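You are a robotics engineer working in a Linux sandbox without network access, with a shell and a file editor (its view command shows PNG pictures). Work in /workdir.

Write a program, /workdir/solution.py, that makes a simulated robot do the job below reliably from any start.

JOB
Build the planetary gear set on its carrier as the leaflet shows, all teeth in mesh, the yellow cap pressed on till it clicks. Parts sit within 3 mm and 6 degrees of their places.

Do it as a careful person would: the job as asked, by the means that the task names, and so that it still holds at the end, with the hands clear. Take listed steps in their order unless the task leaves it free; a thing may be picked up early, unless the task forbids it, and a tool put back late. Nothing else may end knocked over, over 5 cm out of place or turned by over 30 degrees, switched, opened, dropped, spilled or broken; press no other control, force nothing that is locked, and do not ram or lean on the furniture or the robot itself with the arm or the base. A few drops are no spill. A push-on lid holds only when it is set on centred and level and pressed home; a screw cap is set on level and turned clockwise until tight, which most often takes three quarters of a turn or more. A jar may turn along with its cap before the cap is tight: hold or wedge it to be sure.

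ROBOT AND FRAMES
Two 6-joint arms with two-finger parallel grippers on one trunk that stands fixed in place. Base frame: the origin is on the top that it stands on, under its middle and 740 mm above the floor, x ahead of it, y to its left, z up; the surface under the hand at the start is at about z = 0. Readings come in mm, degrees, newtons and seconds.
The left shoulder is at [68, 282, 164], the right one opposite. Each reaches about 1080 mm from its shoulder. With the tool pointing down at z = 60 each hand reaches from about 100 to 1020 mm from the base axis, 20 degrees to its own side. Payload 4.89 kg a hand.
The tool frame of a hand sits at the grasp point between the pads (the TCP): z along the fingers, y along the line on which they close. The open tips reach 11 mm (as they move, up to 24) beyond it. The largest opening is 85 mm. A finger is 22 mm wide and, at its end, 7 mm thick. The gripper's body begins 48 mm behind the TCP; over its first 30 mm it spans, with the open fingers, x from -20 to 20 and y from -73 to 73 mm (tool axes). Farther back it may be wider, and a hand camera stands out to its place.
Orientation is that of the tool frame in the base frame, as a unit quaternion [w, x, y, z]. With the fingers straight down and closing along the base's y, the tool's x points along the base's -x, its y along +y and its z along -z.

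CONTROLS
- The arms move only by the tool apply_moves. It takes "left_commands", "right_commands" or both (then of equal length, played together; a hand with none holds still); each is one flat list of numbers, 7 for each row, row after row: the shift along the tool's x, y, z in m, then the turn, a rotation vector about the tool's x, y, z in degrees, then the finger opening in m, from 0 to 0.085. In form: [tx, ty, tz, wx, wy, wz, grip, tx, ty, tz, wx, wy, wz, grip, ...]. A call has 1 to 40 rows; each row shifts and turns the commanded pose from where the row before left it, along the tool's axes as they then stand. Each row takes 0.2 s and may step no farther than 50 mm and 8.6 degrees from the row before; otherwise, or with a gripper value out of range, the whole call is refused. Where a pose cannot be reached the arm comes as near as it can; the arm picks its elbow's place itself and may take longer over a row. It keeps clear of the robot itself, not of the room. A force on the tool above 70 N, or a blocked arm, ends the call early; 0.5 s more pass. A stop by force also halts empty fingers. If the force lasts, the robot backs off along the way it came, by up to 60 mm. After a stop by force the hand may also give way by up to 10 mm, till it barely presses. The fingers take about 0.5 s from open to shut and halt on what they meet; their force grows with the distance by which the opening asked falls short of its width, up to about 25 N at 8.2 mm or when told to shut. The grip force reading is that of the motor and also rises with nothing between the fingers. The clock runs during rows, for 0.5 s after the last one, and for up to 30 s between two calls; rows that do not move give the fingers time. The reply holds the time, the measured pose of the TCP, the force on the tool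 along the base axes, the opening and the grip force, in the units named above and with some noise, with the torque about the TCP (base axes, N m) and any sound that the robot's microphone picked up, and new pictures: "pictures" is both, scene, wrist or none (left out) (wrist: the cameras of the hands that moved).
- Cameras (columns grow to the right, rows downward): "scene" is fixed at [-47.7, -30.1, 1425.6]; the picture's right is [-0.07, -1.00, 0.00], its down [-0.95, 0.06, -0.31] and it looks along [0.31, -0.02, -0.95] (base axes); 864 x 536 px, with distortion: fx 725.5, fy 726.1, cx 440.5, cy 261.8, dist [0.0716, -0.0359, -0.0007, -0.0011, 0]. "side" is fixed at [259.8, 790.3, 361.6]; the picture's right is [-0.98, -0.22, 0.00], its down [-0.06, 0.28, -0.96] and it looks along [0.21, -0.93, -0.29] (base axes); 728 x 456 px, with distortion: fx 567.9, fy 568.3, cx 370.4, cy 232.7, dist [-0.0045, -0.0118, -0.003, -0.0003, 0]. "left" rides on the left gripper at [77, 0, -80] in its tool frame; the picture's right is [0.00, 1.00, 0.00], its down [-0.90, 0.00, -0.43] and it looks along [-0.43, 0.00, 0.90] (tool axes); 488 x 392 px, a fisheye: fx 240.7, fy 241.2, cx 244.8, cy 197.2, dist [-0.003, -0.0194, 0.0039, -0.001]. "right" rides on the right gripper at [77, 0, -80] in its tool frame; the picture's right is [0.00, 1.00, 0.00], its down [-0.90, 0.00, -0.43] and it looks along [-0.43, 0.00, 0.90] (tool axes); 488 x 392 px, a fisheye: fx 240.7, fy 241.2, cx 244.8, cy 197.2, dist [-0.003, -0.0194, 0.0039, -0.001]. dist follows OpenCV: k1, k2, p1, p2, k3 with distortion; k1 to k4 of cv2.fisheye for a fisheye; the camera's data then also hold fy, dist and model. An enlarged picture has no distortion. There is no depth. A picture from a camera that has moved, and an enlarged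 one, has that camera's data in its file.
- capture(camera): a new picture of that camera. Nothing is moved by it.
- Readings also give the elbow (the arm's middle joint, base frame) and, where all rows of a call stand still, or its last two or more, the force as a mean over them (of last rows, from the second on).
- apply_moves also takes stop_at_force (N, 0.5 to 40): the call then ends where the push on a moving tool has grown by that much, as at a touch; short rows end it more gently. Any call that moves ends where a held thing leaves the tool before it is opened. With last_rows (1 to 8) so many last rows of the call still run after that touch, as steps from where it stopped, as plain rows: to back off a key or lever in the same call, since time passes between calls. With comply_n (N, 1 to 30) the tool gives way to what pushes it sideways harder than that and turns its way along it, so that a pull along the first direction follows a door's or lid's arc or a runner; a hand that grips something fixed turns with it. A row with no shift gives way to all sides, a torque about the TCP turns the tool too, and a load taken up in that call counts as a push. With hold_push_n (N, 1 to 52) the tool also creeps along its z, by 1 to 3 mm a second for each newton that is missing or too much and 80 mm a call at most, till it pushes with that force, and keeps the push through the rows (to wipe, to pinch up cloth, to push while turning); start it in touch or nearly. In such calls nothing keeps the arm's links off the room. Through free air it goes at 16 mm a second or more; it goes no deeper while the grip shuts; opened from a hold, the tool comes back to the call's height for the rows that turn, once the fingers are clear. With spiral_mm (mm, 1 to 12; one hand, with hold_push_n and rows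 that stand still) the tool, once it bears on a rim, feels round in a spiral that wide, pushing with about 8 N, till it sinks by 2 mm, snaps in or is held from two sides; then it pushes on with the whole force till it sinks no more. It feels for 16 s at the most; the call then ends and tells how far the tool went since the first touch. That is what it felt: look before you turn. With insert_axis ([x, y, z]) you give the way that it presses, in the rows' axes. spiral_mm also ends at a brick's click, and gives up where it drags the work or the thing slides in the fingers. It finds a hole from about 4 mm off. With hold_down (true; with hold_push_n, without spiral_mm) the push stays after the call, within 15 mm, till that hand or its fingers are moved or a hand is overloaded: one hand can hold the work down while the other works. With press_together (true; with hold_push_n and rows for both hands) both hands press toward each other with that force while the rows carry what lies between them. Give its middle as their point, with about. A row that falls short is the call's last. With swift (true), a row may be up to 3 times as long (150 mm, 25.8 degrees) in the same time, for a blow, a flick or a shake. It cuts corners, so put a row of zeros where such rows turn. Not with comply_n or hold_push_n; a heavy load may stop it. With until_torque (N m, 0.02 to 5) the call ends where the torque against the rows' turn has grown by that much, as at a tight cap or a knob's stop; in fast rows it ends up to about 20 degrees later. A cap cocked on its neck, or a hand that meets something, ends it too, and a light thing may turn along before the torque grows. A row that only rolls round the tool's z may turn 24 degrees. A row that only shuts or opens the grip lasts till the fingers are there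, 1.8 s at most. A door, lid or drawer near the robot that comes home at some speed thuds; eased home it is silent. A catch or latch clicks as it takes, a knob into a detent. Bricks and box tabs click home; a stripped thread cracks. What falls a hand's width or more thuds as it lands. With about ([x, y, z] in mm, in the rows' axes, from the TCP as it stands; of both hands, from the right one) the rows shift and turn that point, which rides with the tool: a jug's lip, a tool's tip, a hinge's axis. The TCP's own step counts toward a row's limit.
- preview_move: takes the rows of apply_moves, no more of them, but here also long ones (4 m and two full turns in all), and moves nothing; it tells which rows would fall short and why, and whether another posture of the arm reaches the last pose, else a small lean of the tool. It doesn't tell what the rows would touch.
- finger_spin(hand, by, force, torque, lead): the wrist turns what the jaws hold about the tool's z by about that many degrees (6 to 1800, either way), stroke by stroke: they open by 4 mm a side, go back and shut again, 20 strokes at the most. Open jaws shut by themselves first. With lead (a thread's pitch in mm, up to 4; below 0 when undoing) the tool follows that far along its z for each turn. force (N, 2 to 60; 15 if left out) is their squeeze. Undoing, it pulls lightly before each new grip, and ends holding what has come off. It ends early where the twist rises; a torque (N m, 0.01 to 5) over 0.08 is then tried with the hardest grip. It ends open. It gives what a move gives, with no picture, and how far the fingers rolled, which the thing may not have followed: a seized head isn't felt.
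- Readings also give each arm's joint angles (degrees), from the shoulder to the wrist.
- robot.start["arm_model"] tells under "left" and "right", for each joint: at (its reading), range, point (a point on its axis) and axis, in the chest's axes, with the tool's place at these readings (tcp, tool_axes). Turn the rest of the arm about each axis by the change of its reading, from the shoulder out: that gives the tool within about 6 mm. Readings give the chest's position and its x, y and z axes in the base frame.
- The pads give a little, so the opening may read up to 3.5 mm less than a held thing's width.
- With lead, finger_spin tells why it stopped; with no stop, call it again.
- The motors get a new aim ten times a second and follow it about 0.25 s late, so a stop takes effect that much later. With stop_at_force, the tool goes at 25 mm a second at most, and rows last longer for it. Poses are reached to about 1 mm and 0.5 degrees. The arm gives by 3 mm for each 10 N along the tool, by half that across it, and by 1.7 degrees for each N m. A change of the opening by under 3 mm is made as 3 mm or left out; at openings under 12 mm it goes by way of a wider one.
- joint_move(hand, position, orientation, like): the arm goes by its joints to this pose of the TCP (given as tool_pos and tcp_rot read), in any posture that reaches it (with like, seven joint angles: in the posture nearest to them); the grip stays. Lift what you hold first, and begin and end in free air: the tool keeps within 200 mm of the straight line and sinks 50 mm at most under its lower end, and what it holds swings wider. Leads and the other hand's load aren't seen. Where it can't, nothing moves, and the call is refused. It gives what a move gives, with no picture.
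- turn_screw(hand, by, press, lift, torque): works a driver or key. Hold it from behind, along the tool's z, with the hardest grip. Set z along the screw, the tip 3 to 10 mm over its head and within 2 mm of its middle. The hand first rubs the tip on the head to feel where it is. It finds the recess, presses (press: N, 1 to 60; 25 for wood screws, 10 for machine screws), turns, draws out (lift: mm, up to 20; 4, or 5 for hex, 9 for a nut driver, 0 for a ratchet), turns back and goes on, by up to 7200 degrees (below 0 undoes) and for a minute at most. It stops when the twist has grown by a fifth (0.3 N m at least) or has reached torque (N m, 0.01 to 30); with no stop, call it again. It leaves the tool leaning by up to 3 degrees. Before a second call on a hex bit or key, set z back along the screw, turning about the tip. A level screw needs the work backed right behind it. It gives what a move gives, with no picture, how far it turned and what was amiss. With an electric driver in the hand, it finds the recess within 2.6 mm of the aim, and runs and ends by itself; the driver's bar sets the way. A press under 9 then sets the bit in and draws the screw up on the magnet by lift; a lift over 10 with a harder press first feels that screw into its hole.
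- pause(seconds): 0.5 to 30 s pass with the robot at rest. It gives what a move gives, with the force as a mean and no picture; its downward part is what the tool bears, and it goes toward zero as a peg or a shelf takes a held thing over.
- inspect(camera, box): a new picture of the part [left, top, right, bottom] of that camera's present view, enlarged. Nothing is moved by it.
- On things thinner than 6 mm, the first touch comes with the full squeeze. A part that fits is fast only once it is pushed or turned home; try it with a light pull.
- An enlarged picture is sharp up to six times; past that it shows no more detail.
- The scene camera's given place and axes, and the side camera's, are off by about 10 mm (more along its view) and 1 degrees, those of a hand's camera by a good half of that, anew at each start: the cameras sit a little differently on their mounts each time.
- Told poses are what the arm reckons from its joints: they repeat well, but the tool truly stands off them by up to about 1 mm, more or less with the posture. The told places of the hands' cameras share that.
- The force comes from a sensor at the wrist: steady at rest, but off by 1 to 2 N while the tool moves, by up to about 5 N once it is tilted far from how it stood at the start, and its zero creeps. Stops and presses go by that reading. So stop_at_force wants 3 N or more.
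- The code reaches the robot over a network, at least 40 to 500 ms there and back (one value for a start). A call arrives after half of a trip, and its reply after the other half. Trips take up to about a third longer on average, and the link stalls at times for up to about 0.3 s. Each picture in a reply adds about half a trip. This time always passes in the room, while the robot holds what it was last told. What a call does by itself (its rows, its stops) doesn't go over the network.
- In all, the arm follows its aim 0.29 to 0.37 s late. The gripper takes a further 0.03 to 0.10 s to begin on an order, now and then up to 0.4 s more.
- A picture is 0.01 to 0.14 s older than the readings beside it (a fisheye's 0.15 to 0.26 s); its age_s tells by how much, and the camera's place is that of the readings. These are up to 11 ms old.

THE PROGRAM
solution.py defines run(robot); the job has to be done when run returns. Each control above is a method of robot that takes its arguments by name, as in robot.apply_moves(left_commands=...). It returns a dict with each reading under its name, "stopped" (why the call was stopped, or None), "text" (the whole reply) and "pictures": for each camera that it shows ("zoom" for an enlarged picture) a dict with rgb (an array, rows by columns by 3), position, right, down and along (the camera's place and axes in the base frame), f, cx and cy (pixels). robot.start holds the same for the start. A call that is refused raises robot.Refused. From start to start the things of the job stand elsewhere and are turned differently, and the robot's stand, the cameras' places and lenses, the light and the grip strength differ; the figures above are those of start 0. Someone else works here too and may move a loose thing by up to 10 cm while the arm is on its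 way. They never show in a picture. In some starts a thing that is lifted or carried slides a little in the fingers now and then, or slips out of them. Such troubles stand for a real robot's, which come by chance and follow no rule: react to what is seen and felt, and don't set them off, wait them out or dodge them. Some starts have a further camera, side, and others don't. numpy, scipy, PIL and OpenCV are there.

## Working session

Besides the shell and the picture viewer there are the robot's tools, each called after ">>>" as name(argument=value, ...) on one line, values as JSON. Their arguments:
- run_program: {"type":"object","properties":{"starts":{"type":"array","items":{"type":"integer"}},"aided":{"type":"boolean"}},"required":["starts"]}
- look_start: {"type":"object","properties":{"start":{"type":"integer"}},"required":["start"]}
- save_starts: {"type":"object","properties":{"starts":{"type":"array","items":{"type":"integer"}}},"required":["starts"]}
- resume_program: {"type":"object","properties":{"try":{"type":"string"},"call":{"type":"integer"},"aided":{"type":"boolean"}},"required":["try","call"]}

Start 0 reads:
time_s: 0.0
left_tool_pos: [576.9, 315.3, 317.8]
left_tcp_rot: [0.0, 0.0, 1.0, 0.0]
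left_wrist_force: [0.0, 0.0, 0.0]
left_moment: [0.0, 0.0, 0.0]
left_opening: 85.2
left_gripper_force: 0.3
left_joint angles: [-3.3, 2.6, 0.0, 91.6, 94.2, 90.0, -3.3]
left_elbow: [79.9, 414.1, 588.8]
right_tool_pos: [512.5, -229.4, 357.9]
right_tcp_rot: [0.001, 0.001, 1.0, 0.0]
right_wrist_force: [0.0, 0.0, 0.0]
right_moment: [0.0, 0.0, 0.0]
right_opening: 85.2
right_gripper_force: 0.1
right_joint angles: [7.0, -2.7, 0.0, 91.0, 88.5, 90.0, 7.1]
right_elbow: [40.0, -415.1, 589.0]
chest position: [0.2, 0.0, 164.2]
chest axes: [[1.0, 0.0, 0.0], [0.0, 1.0, 0.0], [0.0, 0.0, 1.0]]
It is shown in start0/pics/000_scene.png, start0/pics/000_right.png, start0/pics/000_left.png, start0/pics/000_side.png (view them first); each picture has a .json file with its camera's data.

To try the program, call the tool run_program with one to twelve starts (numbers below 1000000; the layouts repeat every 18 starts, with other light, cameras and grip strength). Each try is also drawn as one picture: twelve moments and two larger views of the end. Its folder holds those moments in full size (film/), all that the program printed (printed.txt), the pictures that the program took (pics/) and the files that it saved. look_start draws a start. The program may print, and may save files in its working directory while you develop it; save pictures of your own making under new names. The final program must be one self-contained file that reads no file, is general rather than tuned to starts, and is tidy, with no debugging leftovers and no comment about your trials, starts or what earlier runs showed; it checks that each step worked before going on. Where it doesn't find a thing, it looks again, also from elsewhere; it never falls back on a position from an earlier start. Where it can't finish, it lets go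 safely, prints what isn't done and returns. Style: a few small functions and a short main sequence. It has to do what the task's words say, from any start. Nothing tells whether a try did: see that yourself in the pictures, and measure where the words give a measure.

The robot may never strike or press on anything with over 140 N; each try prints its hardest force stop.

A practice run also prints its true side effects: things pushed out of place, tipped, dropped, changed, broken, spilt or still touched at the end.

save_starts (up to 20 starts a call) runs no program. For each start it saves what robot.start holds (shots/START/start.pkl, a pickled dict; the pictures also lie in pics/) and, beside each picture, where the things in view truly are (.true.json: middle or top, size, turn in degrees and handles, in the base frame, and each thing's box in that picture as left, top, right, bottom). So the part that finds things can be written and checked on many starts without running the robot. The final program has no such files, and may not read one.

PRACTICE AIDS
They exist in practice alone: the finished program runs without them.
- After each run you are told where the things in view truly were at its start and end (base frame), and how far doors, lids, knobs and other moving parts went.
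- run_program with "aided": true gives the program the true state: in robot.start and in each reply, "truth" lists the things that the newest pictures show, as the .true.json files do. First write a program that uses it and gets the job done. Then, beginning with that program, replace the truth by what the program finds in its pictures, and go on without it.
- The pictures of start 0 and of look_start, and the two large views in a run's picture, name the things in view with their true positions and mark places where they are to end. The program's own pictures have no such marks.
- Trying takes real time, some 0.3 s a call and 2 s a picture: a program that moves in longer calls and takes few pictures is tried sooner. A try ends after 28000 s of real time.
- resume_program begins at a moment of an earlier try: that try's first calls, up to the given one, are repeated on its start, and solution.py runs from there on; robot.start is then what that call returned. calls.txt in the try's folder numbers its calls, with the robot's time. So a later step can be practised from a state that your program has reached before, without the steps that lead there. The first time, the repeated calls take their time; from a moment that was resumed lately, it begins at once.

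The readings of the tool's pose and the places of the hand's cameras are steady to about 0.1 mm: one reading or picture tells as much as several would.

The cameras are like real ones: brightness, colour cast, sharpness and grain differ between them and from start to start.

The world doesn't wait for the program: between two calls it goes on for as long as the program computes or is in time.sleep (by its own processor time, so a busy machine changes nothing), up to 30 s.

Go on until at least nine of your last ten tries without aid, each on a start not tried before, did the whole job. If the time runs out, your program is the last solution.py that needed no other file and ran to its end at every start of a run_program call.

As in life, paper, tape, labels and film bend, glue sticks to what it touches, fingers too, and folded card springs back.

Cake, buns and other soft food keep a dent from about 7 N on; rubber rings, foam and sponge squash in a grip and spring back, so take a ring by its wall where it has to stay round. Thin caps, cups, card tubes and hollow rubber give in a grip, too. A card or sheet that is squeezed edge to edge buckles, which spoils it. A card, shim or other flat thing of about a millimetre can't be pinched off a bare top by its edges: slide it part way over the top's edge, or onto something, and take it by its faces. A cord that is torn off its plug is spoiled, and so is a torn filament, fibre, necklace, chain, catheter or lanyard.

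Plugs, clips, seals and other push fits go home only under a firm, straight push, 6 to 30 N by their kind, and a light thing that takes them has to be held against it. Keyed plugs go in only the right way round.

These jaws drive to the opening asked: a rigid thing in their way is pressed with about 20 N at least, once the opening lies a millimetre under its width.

```bash
cd /workdir; ls -laR . | head -50; nproc; free -g; python3 -c "import sys,cv2,scipy,numpy; print(sys.version,cv2.__version__,scipy.__version__,numpy.__version__)"
```

```text
.:
total 16
drwxr-xr-x  4 agent agent 4096 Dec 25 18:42 .
drwxr-xr-x 22 root  root  4096 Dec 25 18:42 ..
drwxr-xr-x  2 agent agent 4096 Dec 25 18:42 pics
drwxr-xr-x  3 agent agent 4096 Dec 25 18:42 start0

./pics:
total 8
drwxr-xr-x 2 agent agent 4096 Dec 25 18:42 .
drwxr-xr-x 4 agent agent 4096 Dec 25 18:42 ..

./start0:
total 12
drwxr-xr-x 3 agent agent 4096 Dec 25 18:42 .
drwxr-xr-x 4 agent agent 4096 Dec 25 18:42 ..
drwxr-xr-x 2 agent agent 4096 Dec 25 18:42 pics

./start0/pics:
total 1676
drwxr-xr-x 2 agent agent   4096 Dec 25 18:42 .
drwxr-xr-x 3 agent agent   4096 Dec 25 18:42 ..
-rw-r--r-- 1 agent agent    269 Jan  1  1970 000_left.json
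-rw-r--r-- 1 agent agent 248329 Jan  1  1970 000_left.png
-rw-r--r-- 1 agent agent    271 Jan  1  1970 000_right.json
-rw-r--r-- 1 agent agent 287899 Jan  1  1970 000_right.png
-rw-r--r-- 1 agent agent    276 Jan  1  1970 000_scene.json
-rw-r--r-- 1 agent agent 601018 Jan  1  1970 000_scene.png
-rw-r--r-- 1 agent agent    274 Jan  1  1970 000_side.json
-rw-r--r-- 1 agent agent 546386 Jan  1  1970 000_side.png
2
               total        used        free      shared  buff/cache   available
Mem:               3           0           3           0           0           3
Swap:              0           0           0
3.13.15 (main, Aug  5 2026, 12:25:43) [GCC 15.3.0] 4.12.0 1.16.1 2.3.5
```

View /workdir/start0/pics/000_scene.png

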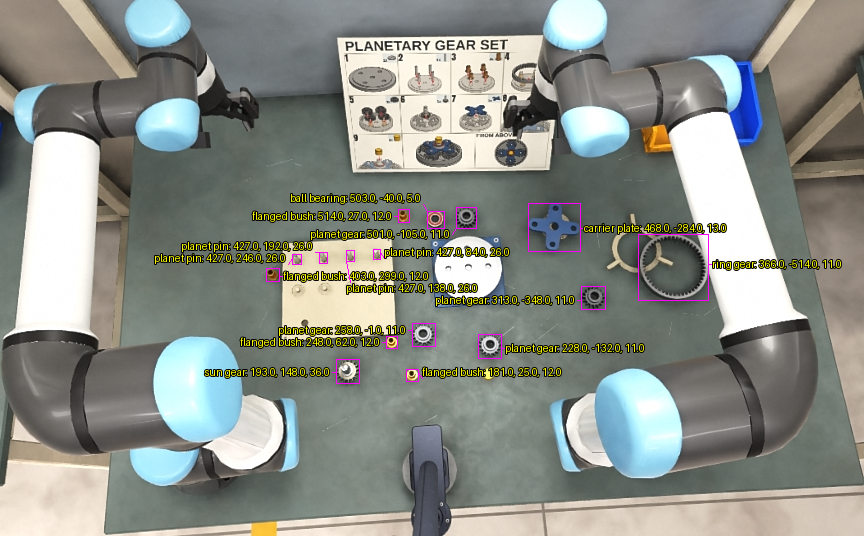

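View /workdir/start0/pics/000_right.png

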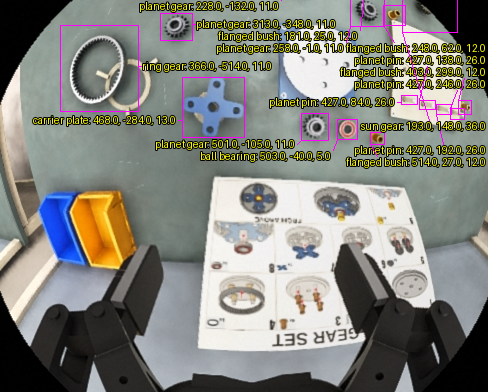

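View /workdir/start0/pics/000_left.png

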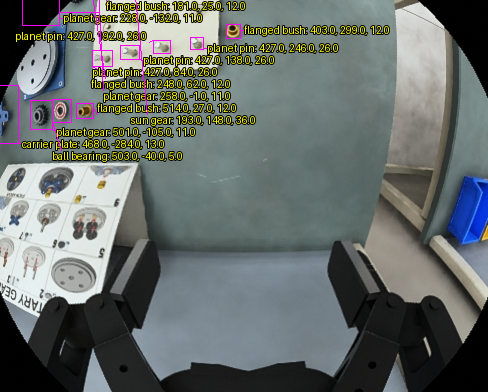

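View /workdir/start0/pics/000_side.png

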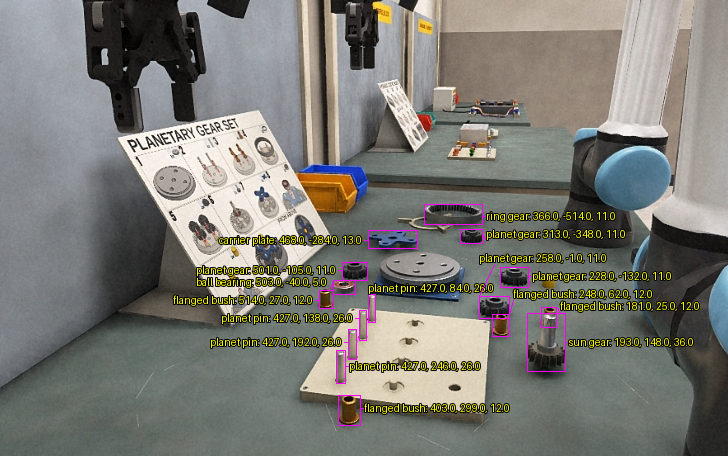

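>>> save_starts(starts=[0,1,2,3,4,5,6,7,8,9,10,11,12,13,14,15,16,17])

```text
shots/0: start.pkl, pics/000_scene.true.json, pics/000_right.true.json, pics/000_left.true.json, pics/000_side.true.json
shots/1: start.pkl, pics/000_scene.true.json, pics/000_right.true.json, pics/000_left.true.json, pics/000_side.true.json
shots/2: start.pkl, pics/000_scene.true.json, pics/000_right.true.json, pics/000_left.true.json, pics/000_side.true.json
shots/3: start.pkl, pics/000_scene.true.json, pics/000_right.true.json, pics/000_left.true.json, pics/000_side.true.json
shots/4: start.pkl, pics/000_scene.true.json, pics/000_right.true.json, pics/000_left.true.json, pics/000_side.true.json
shots/5: start.pkl, pics/000_scene.true.json, pics/000_right.true.json, pics/000_left.true.json, pics/000_side.true.json
shots/6: start.pkl, pics/000_scene.true.json, pics/000_right.true.json, pics/000_left.true.json, pics/000_side.true.json
shots/7: start.pkl, pics/000_scene.true.json, pics/000_right.true.json, pics/000_left.true.json, pics/000_side.true.json
shots/8: start.pkl, pics/000_scene.true.json, pics/000_right.true.json, pics/000_left.true.json, pics/000_side.true.json
shots/9: start.pkl, pics/000_scene.true.json, pics/000_right.true.json, pics/000_left.true.json, pics/000_side.true.json
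shots/10: start.pkl, pics/000_scene.true.json, pics/000_right.true.json, pics/000_left.true.json, pics/000_side.true.json
shots/11: start.pkl, pics/000_scene.true.json, pics/000_right.true.json, pics/000_left.true.json, pics/000_side.true.json
shots/12: start.pkl, pics/000_scene.true.json, pics/000_right.true.json, pics/000_left.true.json, pics/000_side.true.json
shots/13: start.pkl, pics/000_scene.true.json, pics/000_right.true.json, pics/000_left.true.json, pics/000_side.true.json
shots/14: start.pkl, pics/000_scene.true.json, pics/000_right.true.json, pics/000_left.true.json, pics/000_side.true.json
shots/15: start.pkl, pics/000_scene.true.json, pics/000_right.true.json, pics/000_left.true.json, pics/000_side.true.json
shots/16: start.pkl, pics/000_scene.true.json, pics/000_right.true.json, pics/000_left.true.json, pics/000_side.true.json
shots/17: start.pkl, pics/000_scene.true.json, pics/000_right.true.json, pics/000_left.true.json, pics/000_side.true.json
```

```bash
cd /workdir; cat start0/pics/*.json; cat > solution.py <<'EOF'
import numpy as np, cv2
def save(n,p):
    cv2.imwrite(n+'.png',p['rgb'][:,:,::-1])
def run(robot):
    print({k:v for k,v in robot.start.items() if k not in('pictures',)})
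    for i,b in enumerate([[335,30,560,180],[335,45,450,115],[440,45,555,115],[335,90,450,175],[440,90,555,175],[420,225,520,315],[270,230,410,340],[590,200,720,310]]):
        r=robot.inspect(camera='scene',box=b)
        print(r['text'])
        save('z%d'%i,r['pictures']['zoom'])
    r=robot.inspect(camera='right',box=[190,165,440,360])
    save('zr',r['pictures']['zoom'])
    print({k:v for k,v in r['pictures']['zoom'].items() if k!='rgb'})
    r=robot.inspect(camera='side',box=[110,100,340,320])
    save('zs',r['pictures']['zoom'])
EOF
```

```text
{"position": [499.4, 316.0, 398.2], "right": [0.0003, 1.0, -0.0011], "down": [0.9036, 0.0002, 0.4284], "along": [0.4284, -0.0012, -0.9036], "f": 240.7, "cx": 244.8, "cy": 197.2, "fy": 241.2, "dist": [-0.003, -0.0194, 0.0039, -0.001], "model": "fisheye", "age_s": 0.176}{"position": [434.4, -228.9, 438.2], "right": [0.0006, 1.0, -0.0005], "down": [0.9027, -0.0004, 0.4302], "along": [0.4302, -0.0007, -0.9027], "f": 240.7, "cx": 244.8, "cy": 197.2, "fy": 241.2, "dist": [-0.003, -0.0194, 0.0039, -0.001], "model": "fisheye", "age_s": 0.247}{"position": [-47.7, -30.1, 1425.6], "right": [-0.0679, -0.9977, 0.0], "down": [-0.9486, 0.0645, -0.3099], "along": [0.3092, -0.021, -0.9508], "f": 725.5, "cx": 440.5, "cy": 261.8, "fy": 726.1, "dist": [0.0716, -0.0359, -0.0007, -0.0011, 0], "model": "radial", "age_s": 0.088}{"position": [259.8, 790.3, 361.6], "right": [-0.9756, -0.2194, 0.0], "down": [-0.0636, 0.2827, -0.9571], "along": [0.21, -0.9338, -0.2898], "f": 567.9, "cx": 370.4, "cy": 232.7, "fy": 568.3, "dist": [-0.0045, -0.0118, -0.003, -0.0003, 0], "model": "radial", "age_s": 0.068}
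```

>>> run_program(starts=[0])

```text
start 0: the program ran to its end; ended at 3 s after 10 calls; force stops 0; side effects: none; picture: runs/002_start0/film.png
truly, at the start (base frame, mm): planet pin middle [427.0, 246.0, 26.0], turned -90.0 degrees; flanged bush middle [403.0, 299.0, 12.0], turned 151.0 degrees; planet gear middle [501.0, -105.0, 11.0], turned 164.0 degrees; planet pin middle [427.0, 192.0, 26.0], turned -90.0 degrees; flanged bush middle [514.0, 27.0, 12.0], turned -74.0 degrees; planet gear middle [228.0, -132.0, 11.0], turned -2.0 degrees; planet pin middle [427.0, 138.0, 26.0], turned -90.0 degrees; flanged bush middle [181.0, 25.0, 12.0], turned 95.0 degrees; planet gear middle [313.0, -348.0, 11.0], turned -140.0 degrees; planet pin middle [427.0, 84.0, 26.0], turned -90.0 degrees; flanged bush middle [248.0, 62.0, 12.0], turned -112.0 degrees; planet gear middle [258.0, -1.0, 11.0], turned -165.0 degrees; ring gear middle [366.0, -514.0, 11.0], turned -146.0 degrees; sun gear middle [193.0, 148.0, 36.0], turned 118.0 degrees; carrier plate middle [468.0, -284.0, 13.0], turned -100.0 degrees; ball bearing middle [503.0, -40.0, 5.0], turned 11.0 degrees
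truly, at the end (base frame, mm): planet pin middle [427.0, 246.0, 26.0], turned -90.0 degrees; flanged bush middle [403.0, 299.0, 12.0], turned 151.0 degrees; planet gear middle [501.0, -105.0, 11.0], turned 164.0 degrees; planet pin middle [427.0, 192.0, 26.0], turned -90.0 degrees; flanged bush middle [514.0, 27.0, 12.0], turned -74.0 degrees; planet gear middle [228.0, -132.0, 11.0], turned -2.0 degrees; planet pin middle [427.0, 138.0, 26.0], turned -90.0 degrees; flanged bush middle [181.0, 25.0, 12.0], turned 95.0 degrees; planet gear middle [313.0, -348.0, 11.0], turned -140.0 degrees; planet pin middle [427.0, 84.0, 26.0], turned -90.0 degrees; flanged bush middle [248.0, 62.0, 12.0], turned -112.0 degrees; planet gear middle [258.0, -1.0, 11.0], turned -165.0 degrees; ring gear middle [366.0, -514.0, 11.0], turned -146.0 degrees; sun gear middle [193.0, 148.0, 36.0], turned 118.0 degrees; carrier plate middle [468.0, -284.0, 13.0], turned -100.0 degrees; ball bearing middle [503.0, -40.0, 5.0], turned 11.0 degrees
0.0, 91.6, 94.2, 90.0, -3.3], 'left_elbow': [79.9, 414.1, 588.8], 'right_tool_pos': [512.5, -229.4, 357.9], 'right_tcp_rot': [0.001, 0.001, 1.0, 0.0], 'right_wrist_force': [0.0, 0.0, 0.0], 'right_moment': [0.0, 0.0, 0.0], 'right_opening': 85.2, 'right_gripper_force': 0.1, 'right_joint angles': [7.0, -2.7, 0.0, 91.0, 88.5, 90.0, 7.1], 'right_elbow': [40.0, -415.1, 589.0], 'chest position': [0.2, 0.0, 164.2], 'chest axes': [[1.0, 0.0, 0.0], [0.0, 1.0, 0.0], [0.0, 0.0, 1.0]], 'arm_model': {'left': {'at': [-3.27, 2.61, 0.0, 91.57, 94.15, 89.98, -3.31], 'range': [[-170.0, 170.0], [-95.0, 112.0], [0.0, 0.0], [2.0, 164.0], [-66.0, 273.0], [-170.0, 170.0], [-175.0, 175.0]], 'point': [[60.0, 420.0, 0.0], [67.9, 282.2, 0.0], [67.9, 282.2, 0.0], [79.7, 414.1,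 424.6], [470.0, 436.4, 396.0], [477.3, 309.6, 396.0], [577.1, 315.3, 296.0]], 'axis': [[0.0, 0.0, -1.0], [-0.057, 0.9984, 0.0], [0.0, 0.0, 0.0], [-0.057, 0.9984, 0.0], [0.057, -0.9984, 0.0], [0.9984, 0.057, -0.0004], [0.0004, 0.0003, 1.0]], 'slides': [False, False, False, False, False, False, False], 'tcp': [577.0, 315.2, 154.0], 'tool_axes': [[-1.0, 0.0007, 0.0004], [0.0007, 1.0, -0.0003], [-0.0004, -0.0003, -1.0]]}, 'right': {'at': [7.01, -2.67, 0.0, 91.04, 88.45, 90.0, 7.08], 'range': [[-170.0, 170.0], [-95.0, 112.0], [0.0, 0.0], [2.0, 164.0], [-66.0, 273.0], [-170.0, 170.0], [-175.0, 175.0]], 'point': [[60.0, -420.0, 0.0], [43.1, -283.0, 0.0], [43.1, -283.0, 0.0], [39.5, -415.5, 424.6], [428.4, -367.6, 435.7], [412.9, -241.6, 435.7], [512.3, -229.3, 335.8]], 'axis': [[0.0, 0.0, 1.0], [-0.1221, 0.9925, 0.0], [0.0, 0.0, 0.0], [-0.1221, 0.9925, 0.0], [0.1221, -0.9925, 0.0], [-0.9925, -0.1221, -0.0014], [0.0014, 0.0001, -1.0]], 'slides': [False, False, False, False, False, False, False], 'tcp': [512.5, -229.3, 193.8], 'tool_axes': [[-1.0, 0.0012, -0.0014], [0.0012, 1.0, 0.0001], [0.0014, 0.0001, -1.0]]}}}
3.62 times; it has an f, cx and cy of its own
7.55 times; it has an f, cx and cy of its own
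7.55 times; it has an f, cx and cy of its own
6.37 times; it has an f, cx and cy of its own
6.37 times; it has an f, cx and cy of its own
5.98 times; it has an f, cx and cy of its own
4.89 times; it has an f, cx and cy of its own
4.91 times; it has an f, cx and cy of its own
{'position': array([ 434.3, -228.9,  438.2]), 'right': array([ 6.e-04,  1.e+00, -5.e-04]), 'down': array([ 9.027e-01, -5.000e-04,  4.302e-01]), 'along': array([ 4.302e-01, -7.000e-04, -9.027e-01]), 'f': 282.5, 'cx': 78.5, 'cy': 98.7, 'age_s': 0.237}
```

```bash
cd /workdir; cat shots/0/pics/000_scene.true.json; ls shots/0 shots/0/pics
```

```text
{"time_s": 0.0, "things": [{"name": "planet pin", "centre": [427.0, 246.0, 26.0], "size": [10.0, 10.0, 46.0], "yaw": -90.0, "tilt": 0, "foot_top_z": [3.0, 49.0], "box": [292, 254, 301, 264]}, {"name": "flanged bush", "centre": [403.0, 299.0, 12.0], "size": [22.0, 22.0, 24.0], "yaw": 151.0, "tilt": 0, "foot_top_z": [0.0, 25.0], "box": [266, 268, 279, 281]}, {"name": "planet gear", "centre": [501.0, -105.0, 11.0], "size": [44.0, 44.0, 22.0], "yaw": 164.0, "tilt": 0, "foot_top_z": [0.0, 22.0], "box": [456, 207, 476, 228]}, {"name": "planet pin", "centre": [427.0, 192.0, 26.0], "size": [10.0, 10.0, 46.0], "yaw": -90.0, "tilt": 0, "foot_top_z": [3.0, 49.0], "box": [319, 252, 327, 263]}, {"name": "flanged bush", "centre": [514.0, 27.0, 12.0], "size": [22.0, 22.0, 24.0], "yaw": -74.0, "tilt": 0, "foot_top_z": [0.0, 25.0], "box": [398, 209, 409, 222]}, {"name": "planet gear", "centre": [228.0, -132.0, 11.0], "size": [44.0, 44.0, 22.0], "yaw": -2.0, "tilt": 0, "foot_top_z": [0.0, 22.0], "box": [478, 334, 501, 358]}, {"name": "planet pin", "centre": [427.0, 138.0, 26.0], "size": [10.0, 10.0, 46.0], "yaw": -90.0, "tilt": 0, "foot_top_z": [3.0, 49.0], "box": [346, 250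, 354, 261]}, {"name": "flanged bush", "centre": [181.0, 25.0, 12.0], "size": [22.0, 22.0, 24.0], "yaw": 95.0, "tilt": 0, "foot_top_z": [0.0, 25.0], "box": [406, 369, 418, 381]}, {"name": "planet gear", "centre": [313.0, -348.0, 11.0], "size": [44.0, 44.0, 22.0], "yaw": -140.0, "tilt": 0, "foot_top_z": [0.0, 22.0], "box": [581, 286, 605, 309]}, {"name": "planet pin", "centre": [427.0, 84.0, 26.0], "size": [10.0, 10.0, 46.0], "yaw": -90.0, "tilt": 0, "foot_top_z": [3.0, 49.0], "box": [373, 249, 380, 259]}, {"name": "flanged bush", "centre": [248.0, 62.0, 12.0], "size": [22.0, 22.0, 24.0], "yaw": -112.0, "tilt": 0, "foot_top_z": [0.0, 25.0], "box": [386, 336, 397, 348]}, {"name": "planet gear", "centre": [258.0, -1.0, 11.0], "size": [44.0, 44.0, 22.0], "yaw": -165.0, "tilt": 0, "foot_top_z": [0.0, 22.0], "box": [412, 323, 435, 346]}, {"name": "ring gear", "centre": [366.0, -514.0, 11.0], "size": [136.0, 136.0, 17.0], "yaw": -146.0, "tilt": 2, "foot_top_z": [-1.0, 23.0], "box": [638, 234, 708, 300]}, {"name": "sun gear", "centre": [193.0, 148.0, 36.0], "size": [44.0, 44.0, 72.0], "yaw": 118.0, "tilt": 0, "foot_top_z": [0.0, 72.0], "box": [336, 359, 359, 383]}, {"name": "carrier plate", "centre": [468.0, -284.0, 13.0], "size": [104.0, 104.0, 6.0], "yaw": -100.0, "tilt": 0, "foot_top_z": [10.0, 16.0], "box": [528, 203, 580, 251]}, {"name": "ball bearing", "centre": [503.0, -40.0, 5.0], "size": [35.0, 35.0, 10.0], "yaw": 11.0, "tilt": 0, "foot_top_z": [0.0, 10.0], "box": [427, 211, 444, 228]}]}shots/0:
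pics
start.pkl

shots/0/pics:
000_left.json
000_left.png
000_left.true.json
000_right.json
000_right.png
000_right.true.json
000_scene.json
000_scene.png
000_scene.true.json
000_side.json
000_side.png
000_side.true.json
```

```bash
cd /workdir; ls -R runs | head -50; cat runs/002_start0/calls.txt
```

```text
runs:
002_start0

runs/002_start0:
calls.txt
film
film.png
pics
printed.txt
solution.py
z0.png
z1.png
z2.png
z3.png
z4.png
z5.png
z6.png
z7.png
zr.png
zs.png

runs/002_start0/film:
00_0s.png
01_0s.png
02_0s.png
03_0s.png
04_0s.png
05_0s.png
06_3s.png
07_3s.png
08_3s.png
09_3s.png
10_3s.png
11_3s.png

runs/002_start0/pics:
000_left.json
000_left.png
000_right.json
000_right.png
000_scene.json
000_scene.png
000_side.json
000_side.png
001_zoom.json
001_zoom.png
002_zoom.json
002_zoom.png
003_zoom.json
003_zoom.png
1 0.1 s inspect
2 0.5 s inspect
3 0.8 s inspect
4 1.1 s inspect
5 1.4 s inspect
6 1.7 s inspect
7 2.0 s inspect
8 2.4 s inspect
9 2.7 s inspect
10 3.0 s inspect
```

View /workdir/runs/002_start0/z0.png

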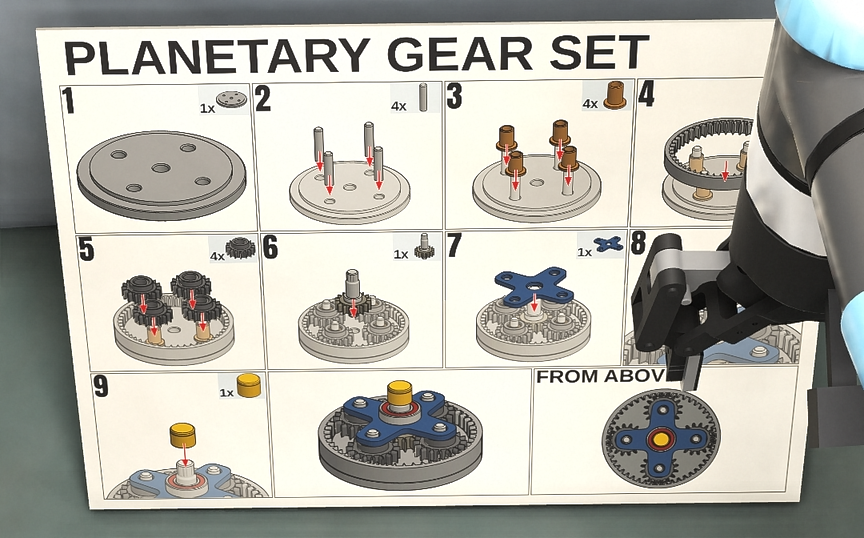

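View /workdir/runs/002_start0/film.png

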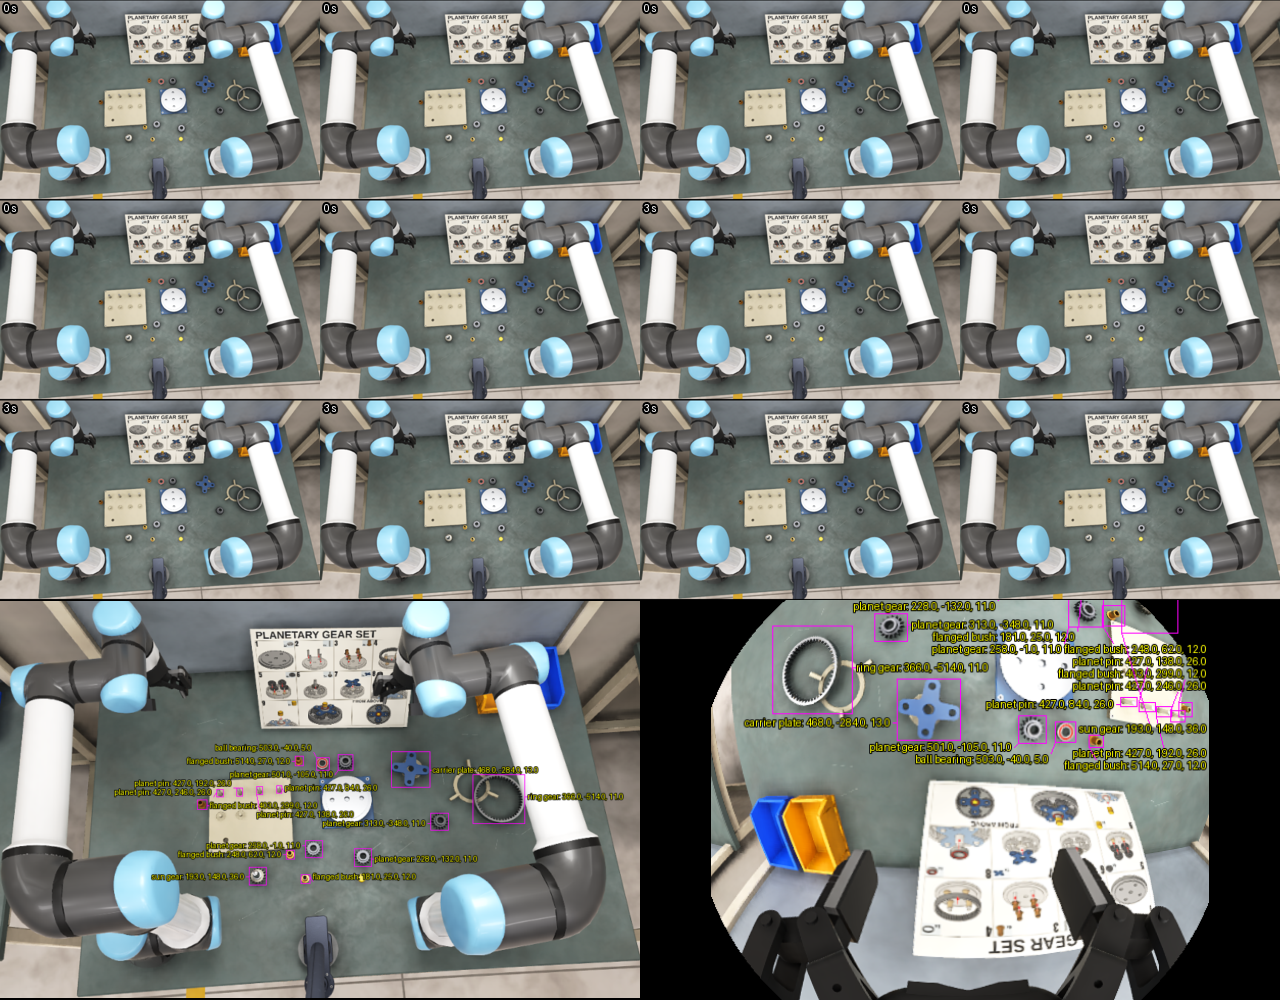

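```bash
cd /workdir; cat > mont.py <<'EOF'
import cv2,sys,numpy as np
def mont(files,cols,out,w=None,labels=None):
    ims=[cv2.imread(f) if isinstance(f,str) else f for f in files]
    if w: ims=[cv2.resize(i,(w,int(i.shape[0]*w/i.shape[1])),interpolation=cv2.INTER_AREA if i.shape[1]>w else cv2.INTER_CUBIC) for i in ims]
    H=max(i.shape[0] for i in ims);W=max(i.shape[1] for i in ims)
    rows=(len(ims)+cols-1)//cols
    M=np.zeros((rows*H,cols*W,3),np.uint8)
    for k,i in enumerate(ims):
        r,c=divmod(k,cols);M[r*H:r*H+i.shape[0],c*W:c*W+i.shape[1]]=i
        if labels: cv2.putText(M,str(labels[k]),(c*W+4,r*H+16),0,0.55,(0,0,255),2)
    cv2.imwrite(out,M)
if __name__=='__main__':
    mont(sys.argv[4:],int(sys.argv[2]),sys.argv[1],int(sys.argv[3]) or None)
EOF
mkdir -p v; R=runs/002_start0; python3 mont.py v/a.png 2 0 $R/z5.png $R/z6.png $R/z7.png $R/zs.png
python3 - <<'EOF'
from mont import *
for k in range(2):
    ims=[cv2.imread(f'shots/{s}/pics/000_scene.png')[20:480,100:780] for s in range(9*k,9*k+9)]
    mont(ims,3,f'v/s{k}.png',labels=list(range(9*k,9*k+9)))
EOF
```

```text
(no output)
```

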